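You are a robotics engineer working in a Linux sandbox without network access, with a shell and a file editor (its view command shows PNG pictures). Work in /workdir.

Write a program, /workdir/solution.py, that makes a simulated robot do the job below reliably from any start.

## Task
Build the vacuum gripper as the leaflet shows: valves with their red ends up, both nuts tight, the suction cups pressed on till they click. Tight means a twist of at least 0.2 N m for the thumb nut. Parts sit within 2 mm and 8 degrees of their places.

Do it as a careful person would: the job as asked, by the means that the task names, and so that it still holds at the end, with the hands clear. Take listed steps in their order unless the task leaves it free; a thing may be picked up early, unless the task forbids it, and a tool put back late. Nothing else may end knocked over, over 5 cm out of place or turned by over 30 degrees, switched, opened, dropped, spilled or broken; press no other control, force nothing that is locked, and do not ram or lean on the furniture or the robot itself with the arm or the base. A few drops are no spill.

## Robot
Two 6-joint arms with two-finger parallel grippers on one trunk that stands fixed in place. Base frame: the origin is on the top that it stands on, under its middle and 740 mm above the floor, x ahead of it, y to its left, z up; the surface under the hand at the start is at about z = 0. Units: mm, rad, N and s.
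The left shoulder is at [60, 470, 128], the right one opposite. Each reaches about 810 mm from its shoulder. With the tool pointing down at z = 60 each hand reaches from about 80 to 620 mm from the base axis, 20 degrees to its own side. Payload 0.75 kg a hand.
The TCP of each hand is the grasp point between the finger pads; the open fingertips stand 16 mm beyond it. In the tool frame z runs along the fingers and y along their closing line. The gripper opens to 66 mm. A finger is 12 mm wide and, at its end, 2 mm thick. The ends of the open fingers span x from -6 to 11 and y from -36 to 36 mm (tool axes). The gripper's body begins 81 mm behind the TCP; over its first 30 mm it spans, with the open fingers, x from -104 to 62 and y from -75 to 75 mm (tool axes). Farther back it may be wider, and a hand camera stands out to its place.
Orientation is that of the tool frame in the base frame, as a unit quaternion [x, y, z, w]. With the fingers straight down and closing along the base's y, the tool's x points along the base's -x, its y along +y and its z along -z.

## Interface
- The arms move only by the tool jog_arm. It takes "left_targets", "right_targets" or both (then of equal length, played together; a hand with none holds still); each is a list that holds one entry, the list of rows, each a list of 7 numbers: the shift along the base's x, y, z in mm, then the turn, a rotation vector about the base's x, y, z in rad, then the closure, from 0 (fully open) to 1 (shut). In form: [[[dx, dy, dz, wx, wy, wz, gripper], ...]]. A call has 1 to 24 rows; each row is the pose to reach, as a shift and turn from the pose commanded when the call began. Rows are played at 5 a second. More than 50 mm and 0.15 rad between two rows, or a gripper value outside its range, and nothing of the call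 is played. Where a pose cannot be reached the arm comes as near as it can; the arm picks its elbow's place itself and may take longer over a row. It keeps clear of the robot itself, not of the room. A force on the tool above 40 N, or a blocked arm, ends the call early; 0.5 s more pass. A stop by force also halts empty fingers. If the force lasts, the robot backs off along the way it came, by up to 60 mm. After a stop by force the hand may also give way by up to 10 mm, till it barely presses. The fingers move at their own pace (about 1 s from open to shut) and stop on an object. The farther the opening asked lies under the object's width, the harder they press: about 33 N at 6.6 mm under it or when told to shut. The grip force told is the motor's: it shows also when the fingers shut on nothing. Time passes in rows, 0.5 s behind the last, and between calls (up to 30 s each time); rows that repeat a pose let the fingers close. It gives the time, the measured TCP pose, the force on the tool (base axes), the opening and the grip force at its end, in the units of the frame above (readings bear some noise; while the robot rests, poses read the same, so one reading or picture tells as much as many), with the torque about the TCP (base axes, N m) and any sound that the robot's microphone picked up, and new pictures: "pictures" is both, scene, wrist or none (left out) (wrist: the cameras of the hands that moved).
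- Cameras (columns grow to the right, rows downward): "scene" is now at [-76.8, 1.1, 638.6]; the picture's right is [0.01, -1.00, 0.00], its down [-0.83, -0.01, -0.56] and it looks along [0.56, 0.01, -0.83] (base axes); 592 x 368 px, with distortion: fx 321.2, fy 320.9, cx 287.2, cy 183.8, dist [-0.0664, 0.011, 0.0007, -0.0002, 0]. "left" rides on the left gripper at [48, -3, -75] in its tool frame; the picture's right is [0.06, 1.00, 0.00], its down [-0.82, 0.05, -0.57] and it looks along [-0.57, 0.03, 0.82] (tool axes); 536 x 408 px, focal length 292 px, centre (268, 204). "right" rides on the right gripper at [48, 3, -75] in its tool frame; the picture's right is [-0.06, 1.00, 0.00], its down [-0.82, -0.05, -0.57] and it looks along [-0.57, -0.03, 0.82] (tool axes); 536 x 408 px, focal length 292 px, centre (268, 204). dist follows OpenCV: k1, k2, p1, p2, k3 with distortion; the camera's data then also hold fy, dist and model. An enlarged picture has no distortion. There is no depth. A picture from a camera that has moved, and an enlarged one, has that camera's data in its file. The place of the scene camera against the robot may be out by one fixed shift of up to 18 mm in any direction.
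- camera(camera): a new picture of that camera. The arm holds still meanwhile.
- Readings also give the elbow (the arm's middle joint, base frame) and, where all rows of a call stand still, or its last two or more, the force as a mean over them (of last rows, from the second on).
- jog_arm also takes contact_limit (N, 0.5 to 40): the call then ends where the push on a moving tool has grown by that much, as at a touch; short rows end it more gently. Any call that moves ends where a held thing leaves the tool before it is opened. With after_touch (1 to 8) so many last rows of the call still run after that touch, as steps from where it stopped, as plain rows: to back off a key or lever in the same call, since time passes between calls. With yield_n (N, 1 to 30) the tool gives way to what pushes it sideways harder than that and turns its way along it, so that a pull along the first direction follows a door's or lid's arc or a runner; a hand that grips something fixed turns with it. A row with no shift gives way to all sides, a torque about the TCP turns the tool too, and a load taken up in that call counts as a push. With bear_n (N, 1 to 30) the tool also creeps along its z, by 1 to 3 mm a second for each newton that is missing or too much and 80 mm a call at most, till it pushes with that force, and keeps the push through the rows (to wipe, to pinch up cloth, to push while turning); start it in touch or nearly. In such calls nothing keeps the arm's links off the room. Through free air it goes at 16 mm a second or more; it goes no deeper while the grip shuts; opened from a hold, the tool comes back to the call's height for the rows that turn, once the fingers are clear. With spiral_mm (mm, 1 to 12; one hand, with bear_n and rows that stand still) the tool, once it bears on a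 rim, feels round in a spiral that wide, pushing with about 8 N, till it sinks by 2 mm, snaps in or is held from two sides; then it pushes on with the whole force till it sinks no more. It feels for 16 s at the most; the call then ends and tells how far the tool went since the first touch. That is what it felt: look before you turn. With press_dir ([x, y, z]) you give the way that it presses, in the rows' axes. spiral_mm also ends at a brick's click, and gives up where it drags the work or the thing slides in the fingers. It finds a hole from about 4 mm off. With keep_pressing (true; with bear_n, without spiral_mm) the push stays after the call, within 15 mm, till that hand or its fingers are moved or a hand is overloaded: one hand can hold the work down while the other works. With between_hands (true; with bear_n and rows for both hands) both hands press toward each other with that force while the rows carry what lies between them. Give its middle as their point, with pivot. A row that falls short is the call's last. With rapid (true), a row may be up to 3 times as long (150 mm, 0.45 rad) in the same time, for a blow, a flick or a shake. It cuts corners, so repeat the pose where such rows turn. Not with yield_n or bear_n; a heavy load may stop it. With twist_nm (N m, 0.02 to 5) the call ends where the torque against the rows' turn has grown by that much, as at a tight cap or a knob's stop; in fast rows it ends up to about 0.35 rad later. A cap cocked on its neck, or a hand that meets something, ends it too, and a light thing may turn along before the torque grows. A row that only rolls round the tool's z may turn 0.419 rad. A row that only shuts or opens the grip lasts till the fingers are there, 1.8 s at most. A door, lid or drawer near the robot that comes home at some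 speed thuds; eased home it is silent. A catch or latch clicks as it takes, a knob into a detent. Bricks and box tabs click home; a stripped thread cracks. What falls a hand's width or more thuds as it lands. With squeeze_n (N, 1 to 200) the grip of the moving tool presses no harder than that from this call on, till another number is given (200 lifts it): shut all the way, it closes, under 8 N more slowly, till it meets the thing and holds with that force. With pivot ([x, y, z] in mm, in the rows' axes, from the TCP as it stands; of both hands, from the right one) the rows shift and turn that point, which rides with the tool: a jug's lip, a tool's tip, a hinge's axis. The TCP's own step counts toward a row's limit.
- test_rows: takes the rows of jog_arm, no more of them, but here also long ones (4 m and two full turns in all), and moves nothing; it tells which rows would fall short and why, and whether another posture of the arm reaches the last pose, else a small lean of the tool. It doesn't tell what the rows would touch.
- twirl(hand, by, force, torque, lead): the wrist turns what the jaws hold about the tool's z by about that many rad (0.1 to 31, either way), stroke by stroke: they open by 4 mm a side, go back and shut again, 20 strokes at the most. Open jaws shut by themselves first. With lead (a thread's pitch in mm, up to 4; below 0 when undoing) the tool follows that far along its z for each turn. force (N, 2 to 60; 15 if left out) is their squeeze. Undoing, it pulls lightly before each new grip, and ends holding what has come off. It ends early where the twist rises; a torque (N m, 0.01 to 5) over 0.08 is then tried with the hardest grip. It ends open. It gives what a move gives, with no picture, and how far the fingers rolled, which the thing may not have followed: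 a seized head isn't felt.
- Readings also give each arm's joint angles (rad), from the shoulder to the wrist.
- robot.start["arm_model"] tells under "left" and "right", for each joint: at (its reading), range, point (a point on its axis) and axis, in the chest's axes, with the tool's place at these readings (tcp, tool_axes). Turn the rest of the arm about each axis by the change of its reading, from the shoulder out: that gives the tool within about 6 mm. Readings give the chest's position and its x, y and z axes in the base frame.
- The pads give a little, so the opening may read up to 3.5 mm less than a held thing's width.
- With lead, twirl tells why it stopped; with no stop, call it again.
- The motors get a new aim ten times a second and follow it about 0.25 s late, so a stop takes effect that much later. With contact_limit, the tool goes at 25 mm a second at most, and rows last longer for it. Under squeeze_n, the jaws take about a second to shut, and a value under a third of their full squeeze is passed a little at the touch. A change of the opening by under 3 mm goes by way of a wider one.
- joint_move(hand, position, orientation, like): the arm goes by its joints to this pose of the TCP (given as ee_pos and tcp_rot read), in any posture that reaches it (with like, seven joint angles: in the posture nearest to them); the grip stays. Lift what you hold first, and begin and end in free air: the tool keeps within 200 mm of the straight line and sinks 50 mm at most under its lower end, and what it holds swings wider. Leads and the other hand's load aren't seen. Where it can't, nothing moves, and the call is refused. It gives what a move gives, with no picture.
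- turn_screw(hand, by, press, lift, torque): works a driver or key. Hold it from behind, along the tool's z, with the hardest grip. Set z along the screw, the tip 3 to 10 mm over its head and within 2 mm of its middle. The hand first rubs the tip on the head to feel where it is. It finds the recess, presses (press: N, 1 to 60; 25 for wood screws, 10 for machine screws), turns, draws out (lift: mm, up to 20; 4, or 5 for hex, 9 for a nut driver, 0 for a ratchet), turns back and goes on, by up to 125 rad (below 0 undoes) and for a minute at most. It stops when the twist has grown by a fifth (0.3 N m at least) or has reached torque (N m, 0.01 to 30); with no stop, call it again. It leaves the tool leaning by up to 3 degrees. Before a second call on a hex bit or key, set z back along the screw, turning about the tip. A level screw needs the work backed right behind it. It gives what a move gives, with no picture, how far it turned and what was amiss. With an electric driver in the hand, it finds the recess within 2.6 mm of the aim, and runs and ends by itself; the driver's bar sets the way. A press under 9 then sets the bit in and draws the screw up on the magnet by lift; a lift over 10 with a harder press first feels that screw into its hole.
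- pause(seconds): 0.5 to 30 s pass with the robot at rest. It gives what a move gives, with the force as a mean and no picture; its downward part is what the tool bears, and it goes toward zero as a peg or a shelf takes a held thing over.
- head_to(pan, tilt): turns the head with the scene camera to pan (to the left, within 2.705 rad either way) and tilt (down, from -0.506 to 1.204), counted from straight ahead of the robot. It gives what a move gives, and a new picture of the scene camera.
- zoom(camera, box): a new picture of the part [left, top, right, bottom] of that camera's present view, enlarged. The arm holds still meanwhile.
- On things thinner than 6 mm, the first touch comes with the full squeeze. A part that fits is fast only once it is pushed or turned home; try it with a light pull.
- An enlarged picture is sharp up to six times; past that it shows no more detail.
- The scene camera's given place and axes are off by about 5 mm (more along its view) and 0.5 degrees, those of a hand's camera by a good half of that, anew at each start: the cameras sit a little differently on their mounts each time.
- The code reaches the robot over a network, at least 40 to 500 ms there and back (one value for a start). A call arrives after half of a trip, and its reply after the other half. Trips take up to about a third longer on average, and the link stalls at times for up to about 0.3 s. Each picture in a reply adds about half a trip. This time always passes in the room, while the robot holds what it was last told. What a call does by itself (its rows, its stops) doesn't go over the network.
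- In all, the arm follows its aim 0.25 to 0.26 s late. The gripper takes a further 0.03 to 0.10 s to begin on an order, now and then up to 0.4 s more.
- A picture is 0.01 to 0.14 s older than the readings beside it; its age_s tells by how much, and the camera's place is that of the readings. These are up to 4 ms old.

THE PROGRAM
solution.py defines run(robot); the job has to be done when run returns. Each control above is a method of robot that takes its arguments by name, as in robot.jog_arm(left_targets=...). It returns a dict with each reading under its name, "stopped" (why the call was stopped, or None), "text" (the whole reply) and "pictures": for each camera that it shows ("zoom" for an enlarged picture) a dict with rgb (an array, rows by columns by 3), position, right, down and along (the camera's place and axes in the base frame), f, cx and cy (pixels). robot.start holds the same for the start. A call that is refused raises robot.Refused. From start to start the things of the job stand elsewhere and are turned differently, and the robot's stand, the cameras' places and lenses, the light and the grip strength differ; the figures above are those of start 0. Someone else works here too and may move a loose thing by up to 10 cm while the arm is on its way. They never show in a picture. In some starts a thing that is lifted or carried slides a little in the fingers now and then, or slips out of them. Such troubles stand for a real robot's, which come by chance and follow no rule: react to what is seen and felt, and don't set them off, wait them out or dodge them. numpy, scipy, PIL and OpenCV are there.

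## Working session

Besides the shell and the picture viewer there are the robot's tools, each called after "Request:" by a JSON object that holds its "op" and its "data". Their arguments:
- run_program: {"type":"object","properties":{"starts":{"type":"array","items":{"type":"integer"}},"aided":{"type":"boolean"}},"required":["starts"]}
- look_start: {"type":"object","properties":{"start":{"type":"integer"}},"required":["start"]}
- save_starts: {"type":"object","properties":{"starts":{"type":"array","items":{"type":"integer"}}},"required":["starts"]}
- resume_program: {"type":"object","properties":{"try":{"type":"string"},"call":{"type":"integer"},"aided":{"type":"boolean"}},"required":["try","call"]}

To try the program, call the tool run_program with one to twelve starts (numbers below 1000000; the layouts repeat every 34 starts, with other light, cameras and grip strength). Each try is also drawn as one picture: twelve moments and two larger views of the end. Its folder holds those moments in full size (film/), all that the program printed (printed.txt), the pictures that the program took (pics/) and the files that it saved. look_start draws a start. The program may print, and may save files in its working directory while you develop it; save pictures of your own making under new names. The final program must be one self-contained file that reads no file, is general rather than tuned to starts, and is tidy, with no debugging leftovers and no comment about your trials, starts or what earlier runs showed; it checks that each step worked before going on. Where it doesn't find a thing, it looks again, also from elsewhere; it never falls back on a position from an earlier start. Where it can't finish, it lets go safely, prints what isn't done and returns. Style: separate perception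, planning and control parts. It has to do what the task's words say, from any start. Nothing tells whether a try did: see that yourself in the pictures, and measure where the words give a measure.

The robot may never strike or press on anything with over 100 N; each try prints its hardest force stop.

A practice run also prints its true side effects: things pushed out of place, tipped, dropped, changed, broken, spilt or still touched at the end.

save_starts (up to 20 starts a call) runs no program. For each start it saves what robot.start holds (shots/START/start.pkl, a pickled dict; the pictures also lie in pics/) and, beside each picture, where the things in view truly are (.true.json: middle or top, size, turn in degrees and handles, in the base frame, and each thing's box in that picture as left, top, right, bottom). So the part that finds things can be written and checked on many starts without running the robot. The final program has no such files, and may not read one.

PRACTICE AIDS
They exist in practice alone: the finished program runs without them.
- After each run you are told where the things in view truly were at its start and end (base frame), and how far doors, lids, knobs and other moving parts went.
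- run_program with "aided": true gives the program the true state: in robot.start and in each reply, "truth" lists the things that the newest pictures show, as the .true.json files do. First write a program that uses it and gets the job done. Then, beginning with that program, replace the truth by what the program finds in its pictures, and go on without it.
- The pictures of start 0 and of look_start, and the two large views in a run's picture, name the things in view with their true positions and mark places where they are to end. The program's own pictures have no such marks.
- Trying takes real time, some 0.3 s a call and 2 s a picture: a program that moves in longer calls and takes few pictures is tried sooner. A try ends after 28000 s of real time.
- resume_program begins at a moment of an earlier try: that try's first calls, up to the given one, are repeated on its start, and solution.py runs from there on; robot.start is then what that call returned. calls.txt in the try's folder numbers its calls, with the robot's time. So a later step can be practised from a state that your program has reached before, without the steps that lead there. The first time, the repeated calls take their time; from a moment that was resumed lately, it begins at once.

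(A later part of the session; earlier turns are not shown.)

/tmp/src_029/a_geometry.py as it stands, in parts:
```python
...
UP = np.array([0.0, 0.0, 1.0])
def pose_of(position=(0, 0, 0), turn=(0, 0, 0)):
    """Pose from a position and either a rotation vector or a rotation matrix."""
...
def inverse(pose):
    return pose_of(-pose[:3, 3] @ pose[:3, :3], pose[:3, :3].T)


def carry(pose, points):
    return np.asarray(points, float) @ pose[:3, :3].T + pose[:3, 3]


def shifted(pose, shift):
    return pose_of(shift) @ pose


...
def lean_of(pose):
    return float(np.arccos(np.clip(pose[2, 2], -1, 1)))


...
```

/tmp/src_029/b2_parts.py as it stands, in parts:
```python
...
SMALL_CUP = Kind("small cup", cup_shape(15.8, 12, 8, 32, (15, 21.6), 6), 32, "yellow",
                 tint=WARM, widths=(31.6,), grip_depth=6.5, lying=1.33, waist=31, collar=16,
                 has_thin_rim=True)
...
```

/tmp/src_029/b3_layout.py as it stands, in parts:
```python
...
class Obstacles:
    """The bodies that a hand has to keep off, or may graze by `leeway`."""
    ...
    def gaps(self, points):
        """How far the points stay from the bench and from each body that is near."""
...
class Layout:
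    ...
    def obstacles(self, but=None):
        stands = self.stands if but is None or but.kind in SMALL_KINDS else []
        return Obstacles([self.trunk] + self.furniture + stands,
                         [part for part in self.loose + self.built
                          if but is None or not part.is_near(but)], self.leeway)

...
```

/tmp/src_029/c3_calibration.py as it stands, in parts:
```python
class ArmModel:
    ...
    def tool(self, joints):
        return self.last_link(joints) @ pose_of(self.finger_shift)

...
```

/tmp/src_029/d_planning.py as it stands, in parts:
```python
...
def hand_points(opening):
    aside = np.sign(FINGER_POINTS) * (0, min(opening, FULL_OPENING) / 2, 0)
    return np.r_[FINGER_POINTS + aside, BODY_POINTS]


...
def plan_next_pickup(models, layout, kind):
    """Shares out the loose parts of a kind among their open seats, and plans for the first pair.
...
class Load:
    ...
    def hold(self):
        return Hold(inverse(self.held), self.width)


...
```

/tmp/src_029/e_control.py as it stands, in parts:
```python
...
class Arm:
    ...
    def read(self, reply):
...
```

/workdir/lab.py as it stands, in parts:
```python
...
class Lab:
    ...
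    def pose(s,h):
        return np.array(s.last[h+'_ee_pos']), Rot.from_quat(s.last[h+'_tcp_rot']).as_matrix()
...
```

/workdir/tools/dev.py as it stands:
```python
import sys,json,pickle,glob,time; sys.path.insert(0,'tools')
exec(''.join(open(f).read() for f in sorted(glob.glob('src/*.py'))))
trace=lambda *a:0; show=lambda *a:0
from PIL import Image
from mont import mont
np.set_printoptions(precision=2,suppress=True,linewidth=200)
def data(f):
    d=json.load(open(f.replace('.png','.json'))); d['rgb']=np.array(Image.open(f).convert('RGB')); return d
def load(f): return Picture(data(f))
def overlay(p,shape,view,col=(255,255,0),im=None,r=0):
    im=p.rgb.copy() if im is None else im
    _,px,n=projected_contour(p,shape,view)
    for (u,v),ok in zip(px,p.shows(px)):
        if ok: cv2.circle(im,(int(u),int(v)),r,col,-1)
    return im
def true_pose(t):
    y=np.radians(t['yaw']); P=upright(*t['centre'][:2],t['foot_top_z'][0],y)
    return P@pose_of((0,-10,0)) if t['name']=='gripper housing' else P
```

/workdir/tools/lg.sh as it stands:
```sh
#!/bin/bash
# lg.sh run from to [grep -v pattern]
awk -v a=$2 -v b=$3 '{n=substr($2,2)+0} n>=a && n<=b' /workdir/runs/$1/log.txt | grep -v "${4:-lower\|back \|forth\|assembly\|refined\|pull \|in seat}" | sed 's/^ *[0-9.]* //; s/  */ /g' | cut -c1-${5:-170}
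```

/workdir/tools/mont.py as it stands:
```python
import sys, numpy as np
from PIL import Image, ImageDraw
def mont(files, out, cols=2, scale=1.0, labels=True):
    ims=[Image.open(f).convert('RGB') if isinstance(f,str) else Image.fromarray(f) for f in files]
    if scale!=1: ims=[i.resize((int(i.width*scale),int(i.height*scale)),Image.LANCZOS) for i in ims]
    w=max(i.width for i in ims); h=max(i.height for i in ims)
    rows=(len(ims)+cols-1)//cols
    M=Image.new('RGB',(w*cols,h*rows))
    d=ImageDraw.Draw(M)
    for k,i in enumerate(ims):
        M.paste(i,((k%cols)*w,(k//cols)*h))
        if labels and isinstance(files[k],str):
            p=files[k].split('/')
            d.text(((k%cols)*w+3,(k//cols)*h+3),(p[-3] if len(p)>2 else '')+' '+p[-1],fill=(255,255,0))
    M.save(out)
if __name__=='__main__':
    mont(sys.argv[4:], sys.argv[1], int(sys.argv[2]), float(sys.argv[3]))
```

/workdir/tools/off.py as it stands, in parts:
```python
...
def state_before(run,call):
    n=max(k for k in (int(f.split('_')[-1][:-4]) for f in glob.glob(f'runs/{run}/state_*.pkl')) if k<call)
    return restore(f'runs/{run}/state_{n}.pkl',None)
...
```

```bash
cd /workdir && tools/lg.sh 029_start18 212 250 "xxx" 200; ls runs/029_start18/ | grep o_02; python tools/mont.py v/a.png 2 1.3 runs/029_start18/o_0214*.jpg runs/029_start18/o_0227*.jpg runs/029_start18/o_0244*.jpg runs/029_start18/o_0258*.jpg
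```

```text
#212 refined 369 375
#212 FETCH gasket left tilt 0 20 7.0 upright [226. 87. 32.] seat [0. 0.]
#214 refined 221 228
#214 seen [ 0.52 0.12 -0.3 -0.05 -0.05 -0.03] upright 0.97
#217 SETBACK the fingers don't get hold of the gasket []
#223 stand [190.31 95.81] [213.08 300.82 0.02] 227 274
#223 survey gas93 cup98 lar98 lar97 lar97 lar97 sma92 sma92 thu93 thu89 1 4
#225 refined 368 375
#225 FETCH gasket left tilt 0 20 7.0 upright [226. 87. 32.] seat [0. 0.]
#228 refined 221 233
#228 seen [-0. -0.21 -0.12 -0.09 -0.04 -0.07] upright 0.95
#232 SETBACK the fingers don't get hold of the gasket []
#240 stand [190.34 95.78] [213.09 300.78 0. ] 223 272
#240 survey gas93 cup99 lar98 lar97 lar97 lar97 sma92 sma91 thu93 thu91 1 4
#242 refined 370 375
#242 FETCH gasket left tilt 24 20 7.0 upright [226. 87. 32.] seat [0. 0.]
#244 refined 229 231
#244 seen [ 0.34 -0.04 -0.08 -0.23 0.21 0.17] upright 0.99
#248 SETBACK the fingers don't get hold of the gasket []
o_0200_assembly.jpg
o_0210_survey.jpg
o_0212_sight_gasket.jpg
o_0214_sight_gasket.jpg
o_0223_survey.jpg
o_0225_sight_gasket.jpg
o_0228_sight_gasket.jpg
o_0240_survey.jpg
o_0242_sight_gasket.jpg
o_0244_sight_gasket.jpg
o_0254_survey.jpg
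o_0256_sight_gasket.jpg
o_0258_sight_gasket.jpg
o_0268_survey.jpg
o_0270_sight_gasket.jpg
o_0273_sight_gasket.jpg
o_0286_survey.jpg
o_0288_sight_gasket.jpg
o_0291_sight_gasket.jpgTraceback (most recent call last):
  File "/workdir/tools/mont.py", line 17, in <module>
    mont(sys.argv[4:], sys.argv[1], int(sys.argv[2]), float(sys.argv[3]))
    ~~~~^^^^^^^^^^^^^^^^^^^^^^^^^^^^^^^^^^^^^^^^^^^^^^^^^^^^^^^^^^^^^^^^^
  File "/workdir/tools/mont.py", line 4, in mont
    ims=[Image.open(f).convert('RGB') if isinstance(f,str) else Image.fromarray(f) for f in files]
         ~~~~~~~~~~^^^
    fp = builtins.open(filename, "rb")
FileNotFoundError: [Errno 2] No such file or directory: 'runs/029_start18/o_0227*.jpg'
```

View /workdir/v/a.png

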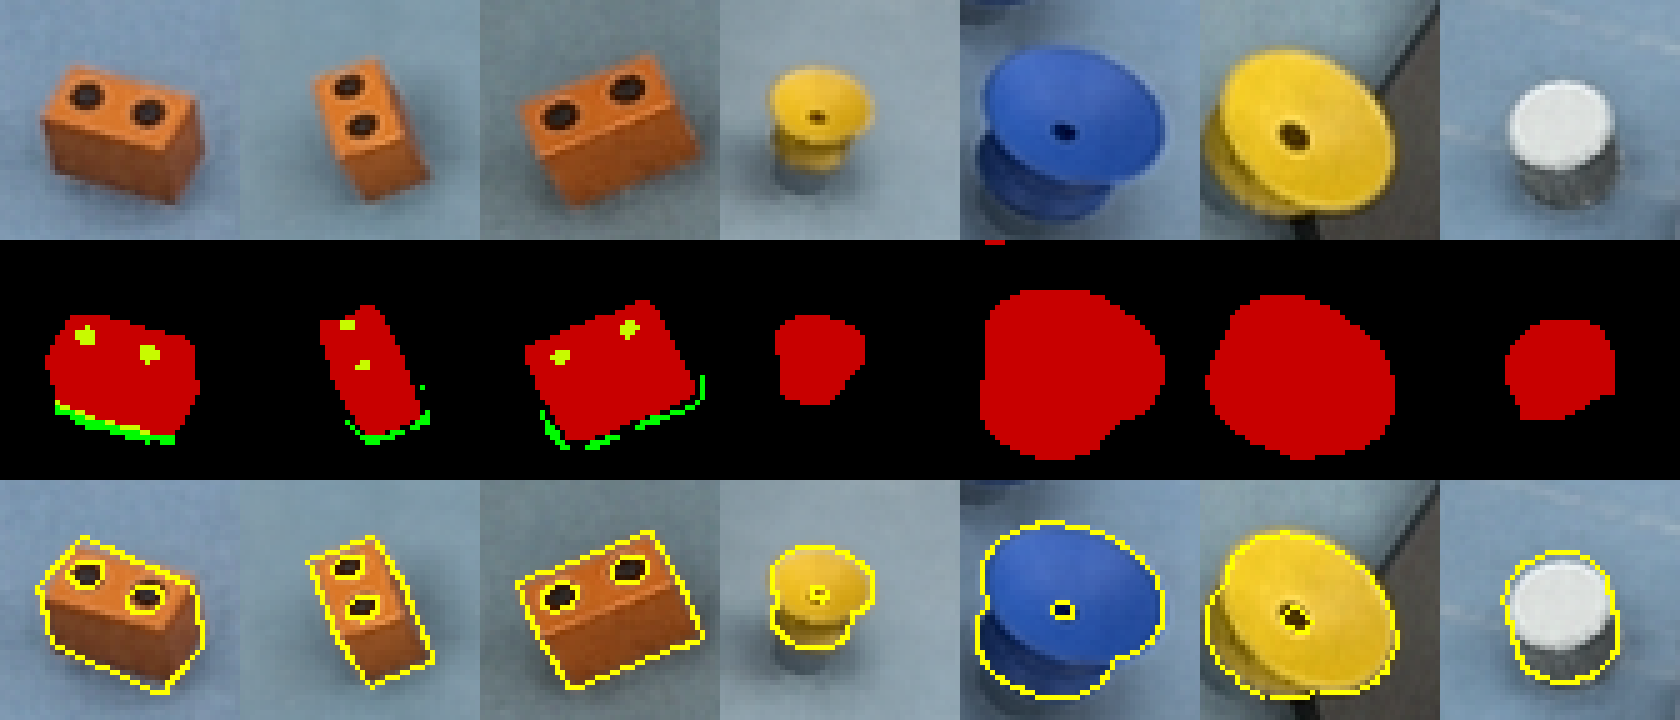

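```bash
cd /workdir && python tools/mont.py v/a.png 2 1.3 runs/029_start18/o_0214*.jpg runs/029_start18/o_0228*.jpg runs/029_start18/o_0244*.jpg runs/029_start18/o_0212*.jpg; sed -n 214,218p runs/029_start18/calls.txt; sed -n 226,233p runs/029_start18/calls.txt
```

```text
214 293.3 s camera
215 294.4 s jog_arm
216 295.6 s jog_arm
217 296.8 s jog_arm
218 297.8 s jog_arm
226 310.7 s jog_arm
227 313.9 s jog_arm
228 314.0 s camera
229 315.1 s jog_arm
230 315.9 s jog_arm
231 317.1 s jog_arm
232 318.3 s jog_arm
233 319.3 s jog_arm
```

View /workdir/v/a.png

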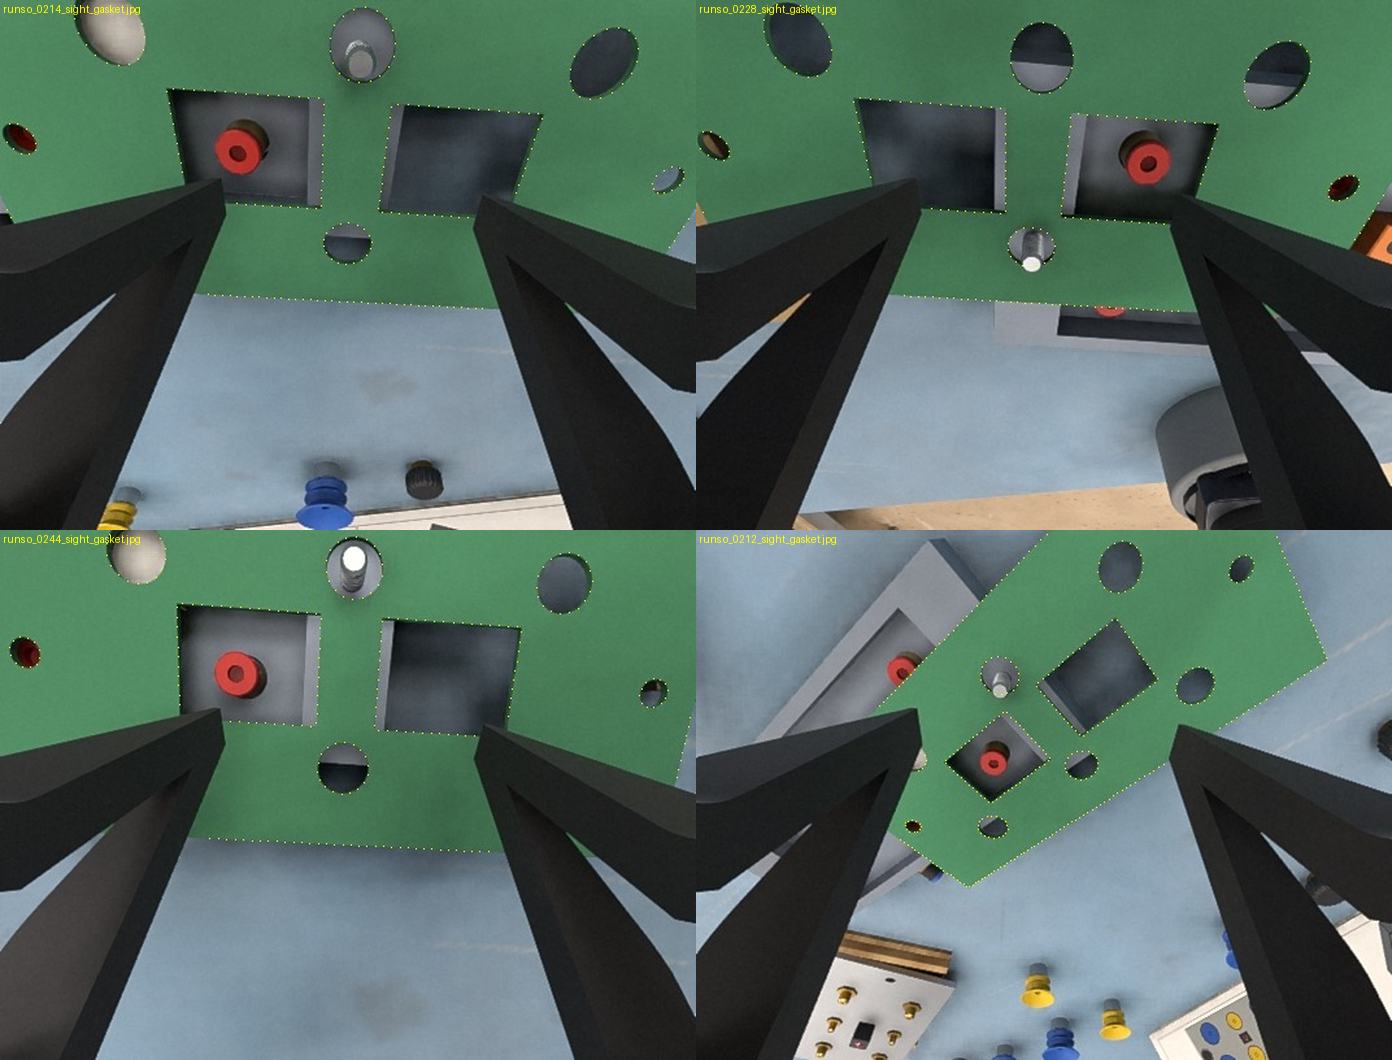

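```bash
cd /workdir && for r in runs/029_start* runs/027_start*; do if grep -q "DROPPED gasket" $r/log.txt; then echo "== $r"; awk '/DROPPED gasket/{f=1} f&&/FETCH cup plate/{exit} f' $r/log.txt | grep "FETCH\|gripped\|SETBACK\|LOST\|held\|layer\|seated" | sed 's/^ *[0-9.]* //; s/  */ /g' | cut -c1-130 | head -12; fi; done
```

```text
== runs/029_start11
#412 SETBACK test drop []
#412 LOST gasket [261.03 153.15 105.61]
#420 FETCH gasket left tilt 0 20 7.0 upright [283. 219. 25.] seat [0. 0.]
#425 gripped 19.5 [-0.49 -0.42 -0.13]
#429 held gasket [-1.16 -0.15 -0.58] [ 0.19 -0.04 -0.14] 107 109 1.06
#435 layer [ 0.03 -0.17 0.04 0.08 -0.08 0.16] 250 255
#439 layer [-0.28 0.33 -0.17 0.09 0.01 -0.01] 248 254
#447 seated True ('fiber gas', [-4.0, 2.2, 0.5], 0)
== runs/029_start17
#203 SETBACK test drop []
#203 LOST gasket [230.51 60.3 96.3 ]
#211 FETCH gasket left tilt 0 20 7.0 upright [230. 64. 31.] seat [0. 0.]
#217 gripped 19.6 [-0.9 0.63 -0.1 ]
#219 SETBACK the assembly isn't where it was []
#220 [jog_arm] stopped in row 11 (left hand): the held thing left the tool; the commanded pose is now the measured one stopped in 
#220 SETBACK the left arm was stopped: stopped in row 11 (left hand): the held thing left the tool; the commanded pose is now the 
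#220 LOST gasket [316.54 190.1 150.89]
#228 FETCH gasket left tilt 24 20 7.0 upright [273. 126. 29.] seat [0. 0.]
#232 SETBACK the fingers don't get hold of the gasket [('fiber gasket', [275.0, 123.0, 29.0], 19)]
#239 FETCH gasket left tilt 16 20 7.0 upright [272. 126. 29.] seat [0. 0.]
#246 SETBACK the fingers don't get hold of the gasket [('fiber gasket', [275.0, 123.0, 29.0], 18)]
== runs/029_start18
#204 SETBACK test drop []
#204 LOST gasket [194.08 28.28 123.42]
#212 FETCH gasket left tilt 0 20 7.0 upright [226. 87. 32.] seat [0. 0.]
#217 SETBACK the fingers don't get hold of the gasket []
#225 FETCH gasket left tilt 0 20 7.0 upright [226. 87. 32.] seat [0. 0.]
#232 SETBACK the fingers don't get hold of the gasket []
#242 FETCH gasket left tilt 24 20 7.0 upright [226. 87. 32.] seat [0. 0.]
#248 SETBACK the fingers don't get hold of the gasket []
#256 FETCH gasket left tilt 24 20 7.0 upright [226. 88. 32.] seat [0. 0.]
#262 SETBACK the fingers don't get hold of the gasket []
#270 FETCH gasket left tilt 24 20 7.0 upright [226. 87. 32.] seat [0. 0.]
#279 SETBACK the fingers don't get hold of the gasket []
== runs/029_start2
#265 SETBACK test drop [('filter cartridge', [267.0, 8.0, 17.0], 180), ('fiber gasket', [219.0, 117.0, 32.0], 17)]
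#265 LOST gasket [237.04 54.13 103.52]
#273 FETCH gasket left tilt 8 20 7.0 upright [222. 114. 33.] seat [0. 0.]
#278 gripped 19.6 [-0.21 0.24 0.23]
#283 held gasket [-0.28 -0.05 -1.42] [-0.01 0.13 -0.11] 103 106 1.05
#289 layer [ 0.28 0.48 -0.14 -0.2 -0.21 0.23] 163 219
#291 layer [-0.48 -0.15 -0.12 -0.01 -0.09 -0.12] 158 222
#302 seated True ('fiber gas', [-2.1, 1.3, 0.5], 0)
== runs/029_start4
#289 SETBACK test drop [('filter cartridge', [239.0, 6.0, 17.0], 180)]
#289 LOST gasket [197.18 128.16 103.93]
#295 FETCH gasket left tilt 0 20 7.0 upright [188. 177. 20.] seat [0. 0.]
#301 gripped 19.6 [ 0.01 -0.28 -0.11]
#305 held gasket [0.88 0.1 0.12] [-0.06 -0.12 -0.15] 117 120 1.05
#310 layer [ 0.17 1.33 -0.61 -0.02 0.17 0.12] 174 192
#316 layer [ 0.26 -0.5 -0.59 -0.01 0.03 -0.01] 181 192
#328 seated True ('fiber gas', [3.0, -2.3, 0.5], 0)
== runs/027_start0
#194 SETBACK test drop [('fiber gasket', [336.0, 173.0, 26.0], 16)]
#194 LOST gasket [314.06 108.84 106.25]
#202 FETCH gasket left tilt 24 20 4.0 upright [334. 176. 26.] seat [0. 0.]
#207 gripped 19.6 [0.37 0.16 0.05]
#211 held gasket [ 1.64 0.07 -1.86] [-0.05 0.01 -0.01] 129 130
#215 layer [ 0.26 -0.11 -0.16 -0.03 0.09 -0.17] 377 381
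#217 layer [-0.09 -0.03 -0.09 -0.03 0.04 0.03] 376 380
#226 seated True ('fiber gas', [0.9, -3.8, 0.5], 0)
== runs/027_start17
#247 SETBACK test drop [('filter cartridge', [196.0, 66.0, 17.0], 180)]
#247 LOST gasket [295.19 123.13 104.75]
#255 FETCH gasket left tilt 0 20 7.0 upright [329. 176. 23.] seat [0. 0.]
#260 gripped 19.6 [ 0.55 -0.34 0.11]
#264 held gasket [ 0.01 -0.11 -1.07] [ 0.08 -0.33 -0.05] 113 116
#270 layer [ 0.08 0.3 0.4 -0.03 0.12 0.04] 193 199
#274 layer [-0.21 -0.13 0.12 -0.04 0.11 0.1 ] 180 200
#284 seated True ('fiber gas', [3.4, -4.7, 0.5], 0)
== runs/027_start7
#205 SETBACK test drop []
#205 LOST gasket [236.98 237.24 103.11]
#211 FETCH gasket left tilt 0 20 7.0 upright [260. 249. 14.] seat [0. 0.]
#216 gripped 19.7 [-0.38 0.98 0.1 ]
#220 held gasket [-0.44 -0.03 -1.05] [-0.07 -0.41 0.11] 110 116
#226 layer [-0.2 0.66 -0.3 -0.2 -0.12 0.08] 186 240
#227 layer [ 0.03 -0.03 -0.11 -0.09 -0.01 -0.01] 189 240
#236 seated True ('fiber gas', [-4.7, -1.8, 0.5], 0)
```

```bash
cd /workdir && tools/lg.sh 029_start17 209 275 "lower\|refined" 210 | head -50; ls runs/029_start17/ | grep "o_02[1-4]"
```

```text
#209 stand [188.61 94.37] [372.02 328.62 -0.75] 273 304
#209 stand [94.66 94.93] [ 178.25 -211.08 0.04] 57 238
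#209 survey gas95 cup96 lar98 lar97 lar96 lar96 sma89 sma86 thu79 thu70 2 4
#211 FETCH gasket left tilt 0 20 7.0 upright [230. 64. 31.] seat [0. 0.]
#213 seen [-0.27 0.44 0.49 0.01 -0.1 0.04] upright 0.95
#217 gripped 19.6 [-0.9 0.63 -0.1 ]
#219 assembly [ 8.33 -8.41 0.09] 0.26 153 344
#219 SETBACK the assembly isn't where it was []
#220 [jog_arm] stopped in row 11 (left hand): the held thing left the tool; the commanded pose is now the measured one stopped in row 11 (left hand): the held thing left the tool; the commanded pose is now the 
#220 SETBACK the left arm was stopped: stopped in row 11 (left hand): the held thing left the tool; the commanded pose is now the measured one [('fiber gasket', [275.0, 123.0, 29.0], 19)]
#220 LOST gasket [316.54 190.1 150.89]
#226 stand [189.25 94.37] [372.02 328.63 -0.76] 273 304
#226 stand [94.69 94.06] [ 174.13 -209.07 -0.05] 49 196
#226 survey gas87 cup95 lar98 lar97 lar96 lar96 sma89 sma86 thu80 thu70 2 4
#228 LEEWAY 3.0
#228 FETCH gasket left tilt 24 20 7.0 upright [273. 126. 29.] seat [0. 0.]
#230 seen [-0.28 0.03 0.63 -0.07 0.02 -0.09] upright 0.9
#232 settle pressed [-1.9 2.4 12.6] [-1.76 -0. 4.92]
#232 SETBACK the fingers don't get hold of the gasket [('fiber gasket', [275.0, 123.0, 29.0], 19)]
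#237 stand [189.18 94.37] [372.03 328.61 -0.75] 271 304
#237 stand [94.82 94.06] [ 174.16 -209.01 -0.05] 49 196
#237 survey gas88 cup96 lar98 lar97 lar96 lar96 sma89 sma86 thu79 thu70 2 4
#239 FETCH gasket left tilt 16 20 7.0 upright [272. 126. 29.] seat [0. 0.]
#242 seen [ 0.19 0.91 -0.05 -0.32 -0.12 0.11] upright 0.95
#246 settle pressed [-4. 8.6 13.3] [-0.3 0.05 4.76]
#246 SETBACK the fingers don't get hold of the gasket [('fiber gasket', [275.0, 123.0, 29.0], 18)]
#252 stand [189.19 94.45] [372.03 328.62 -0.75] 273 304
#252 stand [94.66 94.93] [ 178.34 -211.1 0.04] 56 238
#252 survey gas87 cup96 lar98 lar97 lar96 lar96 sma89 sma86 thu79 thu70 2 4
#254 FETCH gasket left tilt 24 20 7.0 upright [272. 126. 29.] seat [0. 0.]
#256 seen [-0.34 1.29 -0.6 0.08 0.15 0.13] upright 0.97
#260 settle pressed [-7.7 11.9 15.6] [ 0.34 -1.08 3.7 ]
#261 gripped 19.8 [3.31 2. 0.6 ]
#263 assembly [ 1.91 -4.51 -0.04] -1.05 391 682
#263 DELIVER gasket seat [233. 60. 30.] lean 0 tool 25 1
#265 held gasket [-0.1 -0.12 -0.92] [0.09 0.7 0.24] 118 121 1.05
#271 layer [ 0.3 -0.77 0.67 -0.07 0.14 -0.12] 235 237
#275 layer [ 0.01 0.08 0.22 -0.07 0.06 0.03] 230 238
o_0211_sight_gasket.jpg
o_0213_sight_gasket.jpg
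o_0219_assembly.jpg
o_0226_survey.jpg
o_0228_sight_gasket.jpg
o_0230_sight_gasket.jpg
o_0237_survey.jpg
o_0239_sight_gasket.jpg
o_0242_sight_gasket.jpg
```

```bash
cd /workdir && grep -n "small cup" runs/029_start17/log.txt | head -3; n=$(grep -n "FETCH small cup" runs/029_start17/log.txt | head -1 | cut -d: -f1); tail -n +$n runs/029_start17/log.txt | grep -v "stand \|lower" | sed 's/^ *[0-9.]* //; s/  */ /g' | cut -c1-175 | head -80
```

```text
1:   0.0 #0 DROPS {'gasket': 0, 'cup plate': 0, 'large cup': 1, 'small cup': 0}
369: 951.1 #607 FETCH small cup right tilt 16 31.6 7.0 upright [ 443. -403.   16.] seat [ 0. 32.]
373: 970.3 #618 DELIVER small cup seat [236.  93.  42.] lean 0 tool 16 1
#607 FETCH small cup right tilt 16 31.6 7.0 upright [ 443. -403. 16.] seat [ 0. 32.]
#611 refined [-3.84 1.79 0.4 ] lean 0 121 123 [0.98 0.99 0. ] 0.99
#611 seen [-3.82 1.78 0.4 -0.02 -0.04 0. ] upright 0.99
#618 gripped 29.2 [0.97 0.29 0.13]
#618 DELIVER small cup seat [236. 93. 42.] lean 0 tool 16 1
#619 [jog_arm] stopped in row 23 (right hand): the held thing left the tool; the commanded pose is now the measured one stopped in row 23 (right hand): the held thing left the
#619 SETBACK the right arm was stopped: stopped in row 23 (right hand): the held thing left the tool; the commanded pose is now the measured one []
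#619 LOST small cup [231.35 71.81 112.34]
#625 survey sma89 sma(lying)80 2 4
#627 refined [ 1.04 1.27 -0.34] lean 76 62 78 [0.79 0.96 0. ] 0.86
#627 FETCH small cup right tilt 0 31.6 7.0 upright [ 371. -128. 16.] seat [ 0. -32.]
#630 refined [-1.65 0.18 0.33] lean 0 97 110 [0.88 0.99 0. ] 0.93
#630 seen [-1.65 0.18 0.33 0. -0.01 -0. ] upright 0.93
#633 gripped 29.9 [-0.61 -0.37 0.1 ]
#633 DELIVER small cup seat [228. 29. 42.] lean 0 tool 0 1
#635 held small cup [-0.2 -0.08 -0.66] [-0.84 -1.41 -0. ] 68 84 0.91
#635 assembly [-0.26 0.61 0.16] 0.01 126 129
#642 [jog_arm] None heard: snap
#645 in seat [ 0.15 -0.3 0.59 0.47 0.09 -0.01] 100 114
#645 seated True ('cup plate', [6.6, 28.0, -13.0], 0)
#645 LEEWAY 3.0
#645 FETCH small cup right tilt 40 31.6 7.0 lying [286. 55. 51.] seat [ 0. 32.]
#648 refined [ 0. -0.72 0.65] lean 76 81 91 [0.89 0.97 0. ] 0.92
#648 seen [-0.04 -0.79 0.61 -0.09 -0.08 0.28] lying 0.92
#651 settle pressed [ 1. -6.1 13.5] [ 2.26 -0.78 1.94]
#652 settle pressed [ -3.5 -13.1 24.4] [ 3.21 1.05 21.26]
#652 SETBACK the fingers don't get hold of the small cup []
#657 survey sma(lying)80 2 4
#659 refined [ 0.81 0.96 -1.2 ] lean 76 65 76 [0.86 0.97 0. ] 0.9
#659 FETCH small cup left tilt 90 16 4.0 lying [287. 56. 50.] seat [ 0. 32.]
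#662 refined [-1.7 0.35 -0.54] lean 76 118 133 [0.89 0.94 0. ] 0.91
#662 seen [-1.65 0.42 -0.54 0.01 -0.03 -0.31] lying 0.91
#663 settle pressed [ 2.9 3.2 16.7] [14.44 3.4 8.64]
#664 [jog_arm] stopped in row 5 (left hand): the force on the tool passed its limit at 50 N (the readings are from after the stop); the commanded pose is now the measured one 
#664 SETBACK the left arm was stopped: stopped in row 5 (left hand): the force on the tool passed its limit at 50 N (the readings are from after the stop); the commanded pose 
#671 survey sma(lying)80 2 4
#673 refined [ 0.67 0.7 -1.27] lean 76 64 79 [0.81 0.96 0. ] 0.87
#673 FETCH small cup left tilt 75 16 4.0 lying [287. 56. 50.] seat [ 0. 32.]
#675 refined [-0.09 -0.41 -0.38] lean 76 54 66 [0.82 0.98 0. ] 0.88
#675 seen [-0. -0.34 -0.48 -0.23 -0.29 -0.39] lying 0.88
#676 settle pressed [-0.8 10.7 24.5] [13.32 9.5 11.06]
#677 [jog_arm] stopped in row 4 (left hand): the force on the tool passed its limit at 47 N (the readings are from after the stop); the commanded pose is now the measured one 
#677 SETBACK the left arm was stopped: stopped in row 4 (left hand): the force on the tool passed its limit at 47 N (the readings are from after the stop); the commanded pose 
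#682 survey sma(lying)79 2 4
#684 refined [ 1.35 0.65 -1.75] lean 76 73 93 [0.78 0.95 0. ] 0.85
#684 FETCH small cup right tilt 40 31.6 7.0 lying [286. 52. 49.] seat [ 0. 32.]
#688 refined [-0.86 0.47 1.66] lean 76 42 47 [0.89 0.96 0. ] 0.92
#688 seen [-1.33 -0.21 1.55 -0.25 -0.33 3.03] lying 0.92
#689 settle pressed [ -2.7 -14.9 12.8] [19.69 -9.66 8.07]
#690 settle pressed [ 7. -12.7 35. ] [20.03 -2.07 28.74]
#690 SETBACK the fingers don't get hold of the small cup []
#696 survey sma(lying)81 2 4
#698 refined [ 0.85 1.06 -1.14] lean 76 55 70 [0.79 0.96 0. ] 0.86
#698 FETCH small cup left tilt 90 16 4.0 lying [285. 71. 50.] seat [ 0. 32.]
#701 refined [-1.49 0.57 -0.11] lean 76 118 131 [0.9 0.94 0. ] 0.92
#701 seen [-1.4 0.73 -0.05 0.18 0.16 -0.64] lying 0.92
#702 settle pressed [ 2.5 5.1 13.9] [14.05 5.24 8.22]
#703 [jog_arm] stopped in row 4 (left hand): the force on the tool passed its limit at 54 N (the readings are from after the stop); the commanded pose is now the measured one 
#703 SETBACK the left arm was stopped: stopped in row 4 (left hand): the force on the tool passed its limit at 54 N (the readings are from after the stop); the commanded pose 
#710 survey sma(lying)80 2 4
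#712 refined [ 1.33 0.87 -2.02] lean 76 65 81 [0.8 0.96 0. ] 0.87
#712 FETCH small cup right tilt 40 31.6 7.0 lying [286. 66. 49.] seat [ 0. 32.]
#716 refined [-1.51 0.73 2.56] lean 75 43 47 [0.91 0.97 0. ] 0.94
#716 seen [-1.91 0.09 2.41 -0.32 -0.44 2.78] lying 0.94
#723 settle pressed [ 5.3 -13.2 24.9] [ 5.24 -0.55 20.92]
#723 SETBACK the fingers don't get hold of the small cup []
#729 survey sma(lying)82 2 4
#731 refined [ 1.2 0.5 -1.41] lean 76 58 77 [0.75 0.96 0. ] 0.84
#731 FETCH small cup left tilt 75 16 2.5 lying [285. 69. 50.] seat [ 0. 32.]
#734 refined [-1. 0.77 1.43] lean 75 84 87 [0.97 0.95 0. ] 0.96
#734 seen [-0.89 0.91 1.37 -0.03 -0.23 -0.62] lying 0.96
#735 settle pressed [-3.3 7.6 21.6] [ 4.94 5.36 10.34]
#736 [jog_arm] stopped in row 4 (left hand): the force on the tool passed its limit at 52 N (the readings are from after the stop); the commanded pose is now the measured one 
#736 SETBACK the left arm was stopped: stopped in row 4 (left hand): the force on the tool passed its limit at 52 N (the readings are from after the stop); the commanded pose 
#743 survey sma(lying)81 2 4
#745 refined [ 0.52 0.34 -1.54] lean 76 62 76 [0.82 0.96 0. ] 0.87
#745 FETCH small cup left tilt 75 16 4.0 lying [285. 67. 49.] seat [ 0. 32.]
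#747 refined [0.61 0.3 0.44] lean 75 89 116 [0.77 0.96 0. ] 0.84
#747 seen [ 0.75 0.43 0.29 -0.17 -0.57 -0.65] lying 0.84
#748 settle pressed [ 3.9 -0.9 14.4] [13.38 5.56 4.66]
```

```bash
cd /workdir && python tools/mont.py v/a.png 2 1.3 runs/029_start17/o_0627*.jpg runs/029_start17/o_0648*.jpg runs/029_start17/o_0659*.jpg runs/029_start17/o_0662*.jpg; cat > /tmp/q.py <<'E'
exec(open('/workdir/tools/off.py').read())
run='029_start17'
for call in (646,660,674):
    job=state_before(run,call); L=job.layout; M=job.cell.models
    if call==646: L.leeway=3.0
    part=[p for p in L.loose if p.kind is SMALL_CUP][0]
    pl=plan_next_pickup(M,L,SMALL_CUP); ob=L.obstacles(part)
    pts=hand_points(pl.hold.width+2*pl.gap)
    print(pl.arm,np.degrees(pl.hold.tilt),pl.hold.width,pl.gap,'lean',180-np.degrees(lean_of(pl.tool)),'slant',np.degrees(np.arcsin(pl.tool[2,1])))
    print([round(ob.gaps(carry(shifted(pl.tool,h*UP),pts)).min(),1) for h in (0,5,10,15,20,25,30,40)])
    print([round(ob.gaps(carry(pl.tool@pose_of((0,0,-h)),pts)).min(),1) for h in (0,5,10,15,20,25,30,40)])
    own=Obstacles([], [part])
    print('own',[round(own.gaps(carry(shifted(pl.tool,h*UP),pts)).min(),1) for h in (0,5,10,15,20,25,30,40)])
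    print(carry(inverse(L.assembly),part.middle), inverse(L.assembly)[:3,:3]@part.pose[:3,2])
E
python /tmp/q.py
```

```text
right 40.00000000000001 31.6 7.0 lean 35.703296108827544 slant -0.01265632007971509
[np.float64(-2.5), np.float64(-4.3), np.float64(-4.5), np.float64(-4.4), np.float64(-4.5), np.float64(-3.5), np.float64(1.5), np.float64(11.5)]
[np.float64(-2.5), np.float64(-3.1), np.float64(-5.0), np.float64(-4.5), np.float64(-4.3), np.float64(-4.8), np.float64(-4.1), np.float64(4.0)]
own [np.float64(5.7), np.float64(6.1), np.float64(6.7), np.float64(8.2), np.float64(11.0), np.float64(14.0), np.float64(17.7), np.float64(20.0)]
[54.64  0.1  50.67] [ 0.84 -0.49  0.25]
left 89.99999999999999 16 4.0 lean 14.097057286205342 slant -0.038966997589121116
[np.float64(-2.7), np.float64(-2.8), np.float64(-3.0), np.float64(-3.1), np.float64(-2.2), np.float64(-1.0), np.float64(0.2), np.float64(4.8)]
[np.float64(-2.7), np.float64(-3.0), np.float64(-3.3), np.float64(-3.0), np.float64(-1.0), np.float64(0.5), np.float64(0.5), np.float64(5.7)]
own [np.float64(3.3), np.float64(2.9), np.float64(2.6), np.float64(4.0), np.float64(7.6), np.float64(11.6), np.float64(15.8), np.float64(20.0)]
[54.53  0.56 49.81] [ 0.84 -0.49  0.24]
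left 74.99999999999999 16 4.0 lean 14.494626456212217 slant -14.483704581631395
[np.float64(-1.9), np.float64(-3.1), np.float64(-4.3), np.float64(-4.5), np.float64(-3.3), np.float64(-2.1), np.float64(-0.9), np.float64(2.8)]
[np.float64(-1.9), np.float64(-3.0), np.float64(-4.0), np.float64(-5.0), np.float64(-3.9), np.float64(-3.0), np.float64(-2.5), np.float64(0.2)]
own [np.float64(1.3), np.float64(1.8), np.float64(2.2), np.float64(3.4), np.float64(4.2), np.float64(7.4), np.float64(11.7), np.float64(20.0)]
[54.37  0.34 49.75] [ 0.84 -0.49  0.24]
```

View /workdir/v/a.png

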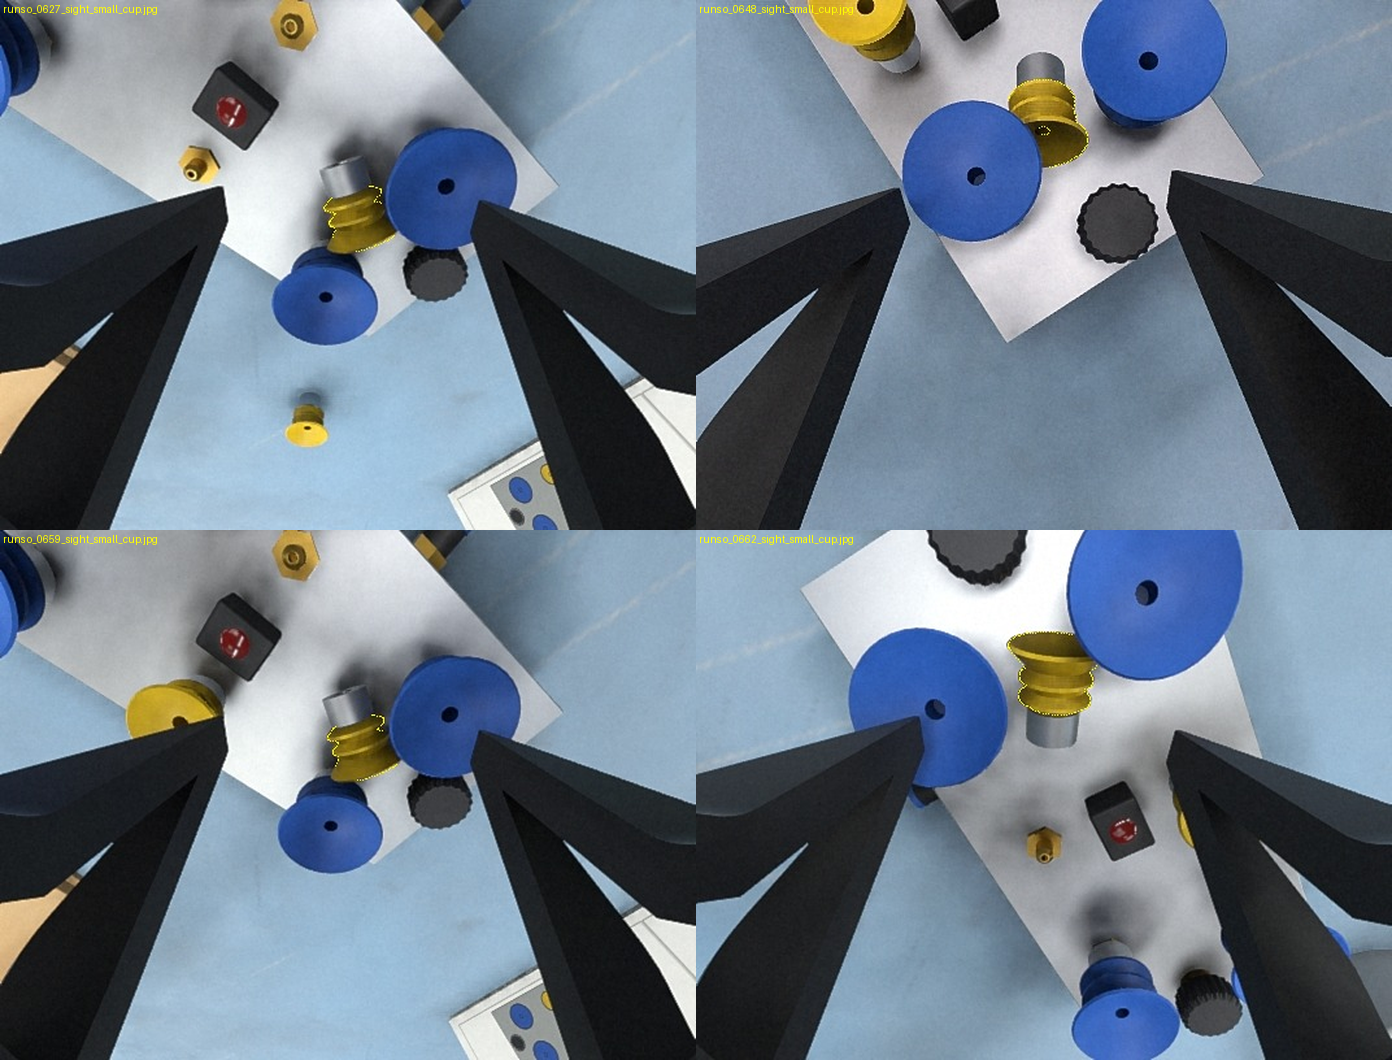

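```bash
cd /workdir && n=$(grep -n "FETCH large cup" runs/029_start13/log.txt | head -1 | cut -d: -f1); tail -n +$n runs/029_start13/log.txt | grep -v "stand \|lower\|assembly\|   seen" | sed 's/^ *[0-9.]* //; s/  */ /g' | cut -c1-165 | head -70
```

```text
#473 FETCH large cup left tilt 24 41.8 7.0 upright [484. 17. 18.] seat [ 68. -32.]
#476 refined [-0.46 -0.76 0.88] lean 0 168 171 [0.98 1. 0. ] 0.99
#479 gripped 40.0 [1.24 0.28 0.18]
#479 DELIVER large cup seat [148. -18. 42.] lean 0 tool 24 1
#481 held large cup [-0.95 -0.19 -0.81] [0.23 0.01 0. ] 128 137 1.0
#487 [jog_arm] None heard: snap
#490 in seat [-0.41 0.92 0.36 0.06 -0.23 0.01] 150 162
#490 seated True ('large suc', [1.9, -0.3, 0.0], 0)
#490 FETCH large cup right tilt 0 41.8 7.0 upright [421. -62. 18.] seat [-68. -32.]
#493 refined [0.43 0.17 2.17] lean 0 139 146 [0.95 1. 0. ] 0.97
#498 gripped 40.3 [0.46 0.65 0.03]
#498 DELIVER large cup seat [283. -4. 42.] lean 0 tool 0 1
#500 held large cup [-0.69 -0.05 -0.96] [ 0.16 -0.52 -0. ] 93 108 0.99
#508 [jog_arm] None heard: snap
#511 in seat [-0.22 -0.02 0.98 0.14 0.24 -0.04] 136 146
#511 seated True ('large suc', [2.0, 1.5, 0.0], 0)
#511 FETCH large cup right tilt 0 41.8 7.0 upright [ 407. -128. 18.] seat [-68. 32.]
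#513 refined [ 1.4 -0.57 2.14] lean 0 139 146 [0.95 1. 0. ] 0.97
#517 gripped 40.3 [-0.63 -0.63 0.13]
#517 DELIVER large cup seat [290. -67. 42.] lean 0 tool 0 1
#521 DROPPED large cup [289. -64. 124.] 8 9
#521 SETBACK test drop [('large suction cup', [294.0, -41.0, 55.0], 75)]
#521 LOST large cup [292.03 -65.65 135.85]
#527 survey lar97 sma91 sma88 2 4
#527 FETCH large cup right tilt 0 41.8 7.0 upright [ 435. -200. 18.] seat [-68. 32.]
#529 refined [ 0.49 -0.07 2.71] lean 0 138 146 [0.95 1. 0. ] 0.97
#532 gripped 39.4 [ 0.41 -0.65 -0.26]
#532 DELIVER large cup seat [290. -67. 42.] lean 0 tool 0 1
#534 held large cup [-0.44 0. -2.31] [-0.27 -0.77 -0. ] 82 103 0.91
#537 settle pressed [ 0.3 -2.9 17.6] [ 3.05 -1.42 3.51]
#541 pulled 0.62 5.2
#542 pulled 0.2 -1.8
#543 pulled 3.02 -2.5
#543 DELIVER large cup bench [ 440. -125. 0.] lean 0 tool 1 2
#545 held large cup [ 2.03 -0.51 -4.88] [ 9.08 -9.55 0.02] 87 102 0.92
#545 DELIVER large cup bench [ 315. -175. 0.] lean 0 tool 14 3
#547 held large cup [-0.01 0. 0.19] [-0.02 -0.25 0. ] 88 102 0.99
#554 FETCH large cup right tilt 0 41.8 7.0 upright [ 315. -175. 18.] seat [-68. 32.]
#556 refined [ 1.61 -1.19 1.88] lean 0 138 146 [0.95 1. 0. ] 0.97
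#560 gripped 38.6 [-1.02 -0.29 0.26]
#560 DELIVER large cup seat [289. -67. 42.] lean 0 tool 0 1
#562 held large cup [ 0.05 -0.04 -1.01] [ 0.97 -0.39 -0. ] 77 103 0.87
#572 pulled 0.75 0.0
#573 pulled 1.58 -3.4
#574 pulled 3.46 -2.3
#574 DELIVER large cup seat [290. -67. 42.] lean 0 tool 1 2
#576 held large cup [ 0.27 0.01 -0.89] [-2.67 -0.34 0. ] 69 103 0.78
#588 pulled 1.3 -1.1
#589 pulled 0.4 -3.6
#590 pulled 1.36 -6.5
#593 in seat [-1.17 -1.91 3.96 1.41 -1.09 -0.02] 121 146
#595 in seat [-1.1 -1.21 4. 1.94 -1.09 0.02] 112 148
#595 seated False ('large suc', [7.2, 31.8, -5.0], 67)
#595 SETBACK the large cup isn't in its place [('large suction cup', [297.0, -35.0, 55.0], 67)]
#600 survey lar94 sma90 sma88 2 4
#602 refined [ 4.13 -0.63 -4.64] lean 3 107 128 [0.84 0.83 0. ] 0.83
#602 FETCH large cup right tilt 0 41.8 7.0 upright [288. -69. 64.] seat [-68. 32.]
#604 refined [ 0.47 0.3 -0.46] lean 4 114 133 [0.86 0.84 0. ] 0.85
#607 gripped 39.7 [ 0.3 -1.16 -0.08]
#608 pulled 3.94 -2.9
#609 pulled 5.77 -2.2
#610 pulled 3.62 -2.1
#610 DELIVER large cup seat [290. -67. 42.] lean 0 tool 0 1
#612 held large cup [-0.1 -0.04 0.2 ] [ 0.41 -1.41 0. ] 78 109 0.85
#625 pulled 1.14 -2.2
#626 pulled 1.02 -1.9
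#627 pulled 1.34 -3.8
#627 DELIVER large cup bench [ 390. -175. 0.] lean 0 tool 2 2
#629 held large cup [ 2.54 -0.28 -3.15] [ 6.6 -5.43 0.01] 91 107 0.94
#629 DELIVER large cup bench [ 315. -175. 0.] lean 0 tool 10 3
```

```bash
cd /workdir && n=$(grep -n "#629 DELIVER" runs/029_start13/log.txt | head -1 | cut -d: -f1); tail -n +$n runs/029_start13/log.txt | grep -v "stand \|lower\|assembly\|   seen\|pulled\|refined\|gripped" | sed 's/^ *[0-9.]* //; s/  */ /g' | cut -c1-140 | head -36; ls runs/029_start13 | grep "o_05[2-9]\|o_060" | tr '\n' ' '; python tools/mont.py v/a.png 2 1.0 runs/029_start13/o_0527_survey.jpg runs/029_start13/o_0534_ass*.jpg runs/029_start13/o_0595*.jpg runs/029_start13/o_0600_survey.jpg
```

```text
#629 DELIVER large cup bench [ 315. -175. 0.] lean 0 tool 10 3
#631 held large cup [ 0.05 0.02 -0.11] [0.76 0.2 0. ] 91 107 0.98
#637 FETCH large cup right tilt 0 41.8 7.0 upright [ 315. -175. 18.] seat [-68. 32.]
#642 DELIVER large cup seat [290. -67. 42.] lean 0 tool 0 1
#644 held large cup [-0.31 0.03 -1.42] [ 4.52 -1.1 0. ] 75 106 0.83
#644 DELIVER large cup seat [290. -67. 42.] lean 0 tool 5 2
#646 held large cup [ 0.04 -0. -0.14] [0.46 0.25 0. ] 74 103 0.84
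#662 DELIVER large cup seat [290. -67. 42.] lean 0 tool 5 3
#664 held large cup [ 0.18 0.04 -0.35] [-0.13 1.57 -0. ] 75 105 0.82
#678 DELIVER large cup seat [290. -66. 42.] lean 0 tool 5 4
#680 held large cup [ 0.17 -0.01 -0.46] [ 0.54 2.37 -0. ] 79 109 0.82
#682 settle pressed [-1.7 -3.4 14.1] [ 1.15 -0.43 2.28]
#696 in seat [ 1.36 0.89 0.62 -0.1 0.18 0.01] 12 142
#698 in seat [-0.06 1.7 1.24 -0.23 -0.09 0. ] 29 152
#698 seated False ('large suc', [5.1, 32.5, -5.0], 75)
#698 SETBACK the large cup isn't in its place [('large suction cup', [295.0, -34.0, 55.0], 75)]
#703 survey lar89 sma90 sma88 2 4
#703 FETCH large cup right tilt 0 41.8 7.0 upright [ 351. -105. 18.] seat [-68. 32.]
#705 FETCH large cup right tilt 32 41.8 7.0 lying [ 370. -109. 17.] seat [-68. 32.]
#711 SETBACK the fingers don't get hold of the large cup [('large suction cup', [294.0, -38.0, 55.0], 75)]
#718 survey lar94 sma90 sma88 2 4
#718 FETCH large cup right tilt 0 41.8 7.0 upright [368. -73. 18.] seat [-68. 32.]
#720 FETCH large cup left tilt 47 41.8 7.0 lying [385. -83. 17.] seat [-68. 32.]
#728 DELIVER large cup bench [ 415. -100. 0.] lean 0 tool 47 1
#731 held large cup [1.21 0.19 2.6 ] [-4.46 -2.27 -0.01] 90 110 0.94
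#731 DELIVER large cup bench [ 415. -100. 0.] lean 0 tool 49 2
#733 held large cup [ 0.1 -0.06 -0.01] [-1.06 -0.36 0. ] 89 111 0.95
#740 FETCH large cup right tilt 0 41.8 7.0 upright [ 415. -100. 18.] seat [-68. 32.]
#746 DELIVER large cup seat [288. -71. 42.] lean 0 tool 0 1
#748 held large cup [-0.72 -0.11 -2.02] [-0.09 -1.17 -0. ] 76 106 0.85
#764 DELIVER large cup bench [ 390. -175. 0.] lean 0 tool 1 2
#766 held large cup [ 1.26 0.38 -3.69] [-9.9 -3.57 -0.02] 86 100 0.94
#766 DELIVER large cup bench [ 440. -150. 0.] lean 0 tool 11 3
#768 held large cup [ 0.13 0.04 -0.4 ] [-0.5 0.48 0. ] 85 100 0.99
#776 FETCH large cup right tilt 0 41.8 7.0 upright [ 440. -150. 18.] seat [-68. 32.]
#782 DELIVER large cup seat [288. -71. 42.] lean 0 tool 0 1
o_0527_survey.jpg o_0529_sight_large_cup.jpg o_0534_assembly.jpg o_0534_held_large_cup.jpg o_0545_held_large_cup.jpg o_0547_held_large_cup.jpg o_0556_sight_large_cup.jpg o_0562_assembly.jpg o_0562_held_large_cup.jpg o_0576_assembly.jpg o_0576_held_large_cup.jpg o_0593_seated_large_cup.jpg o_0595_seated_large_cup.jpg o_0600_survey.jpg o_0602_sight_large_cup.jpg o_0604_sight_large_cup.jpg 
```

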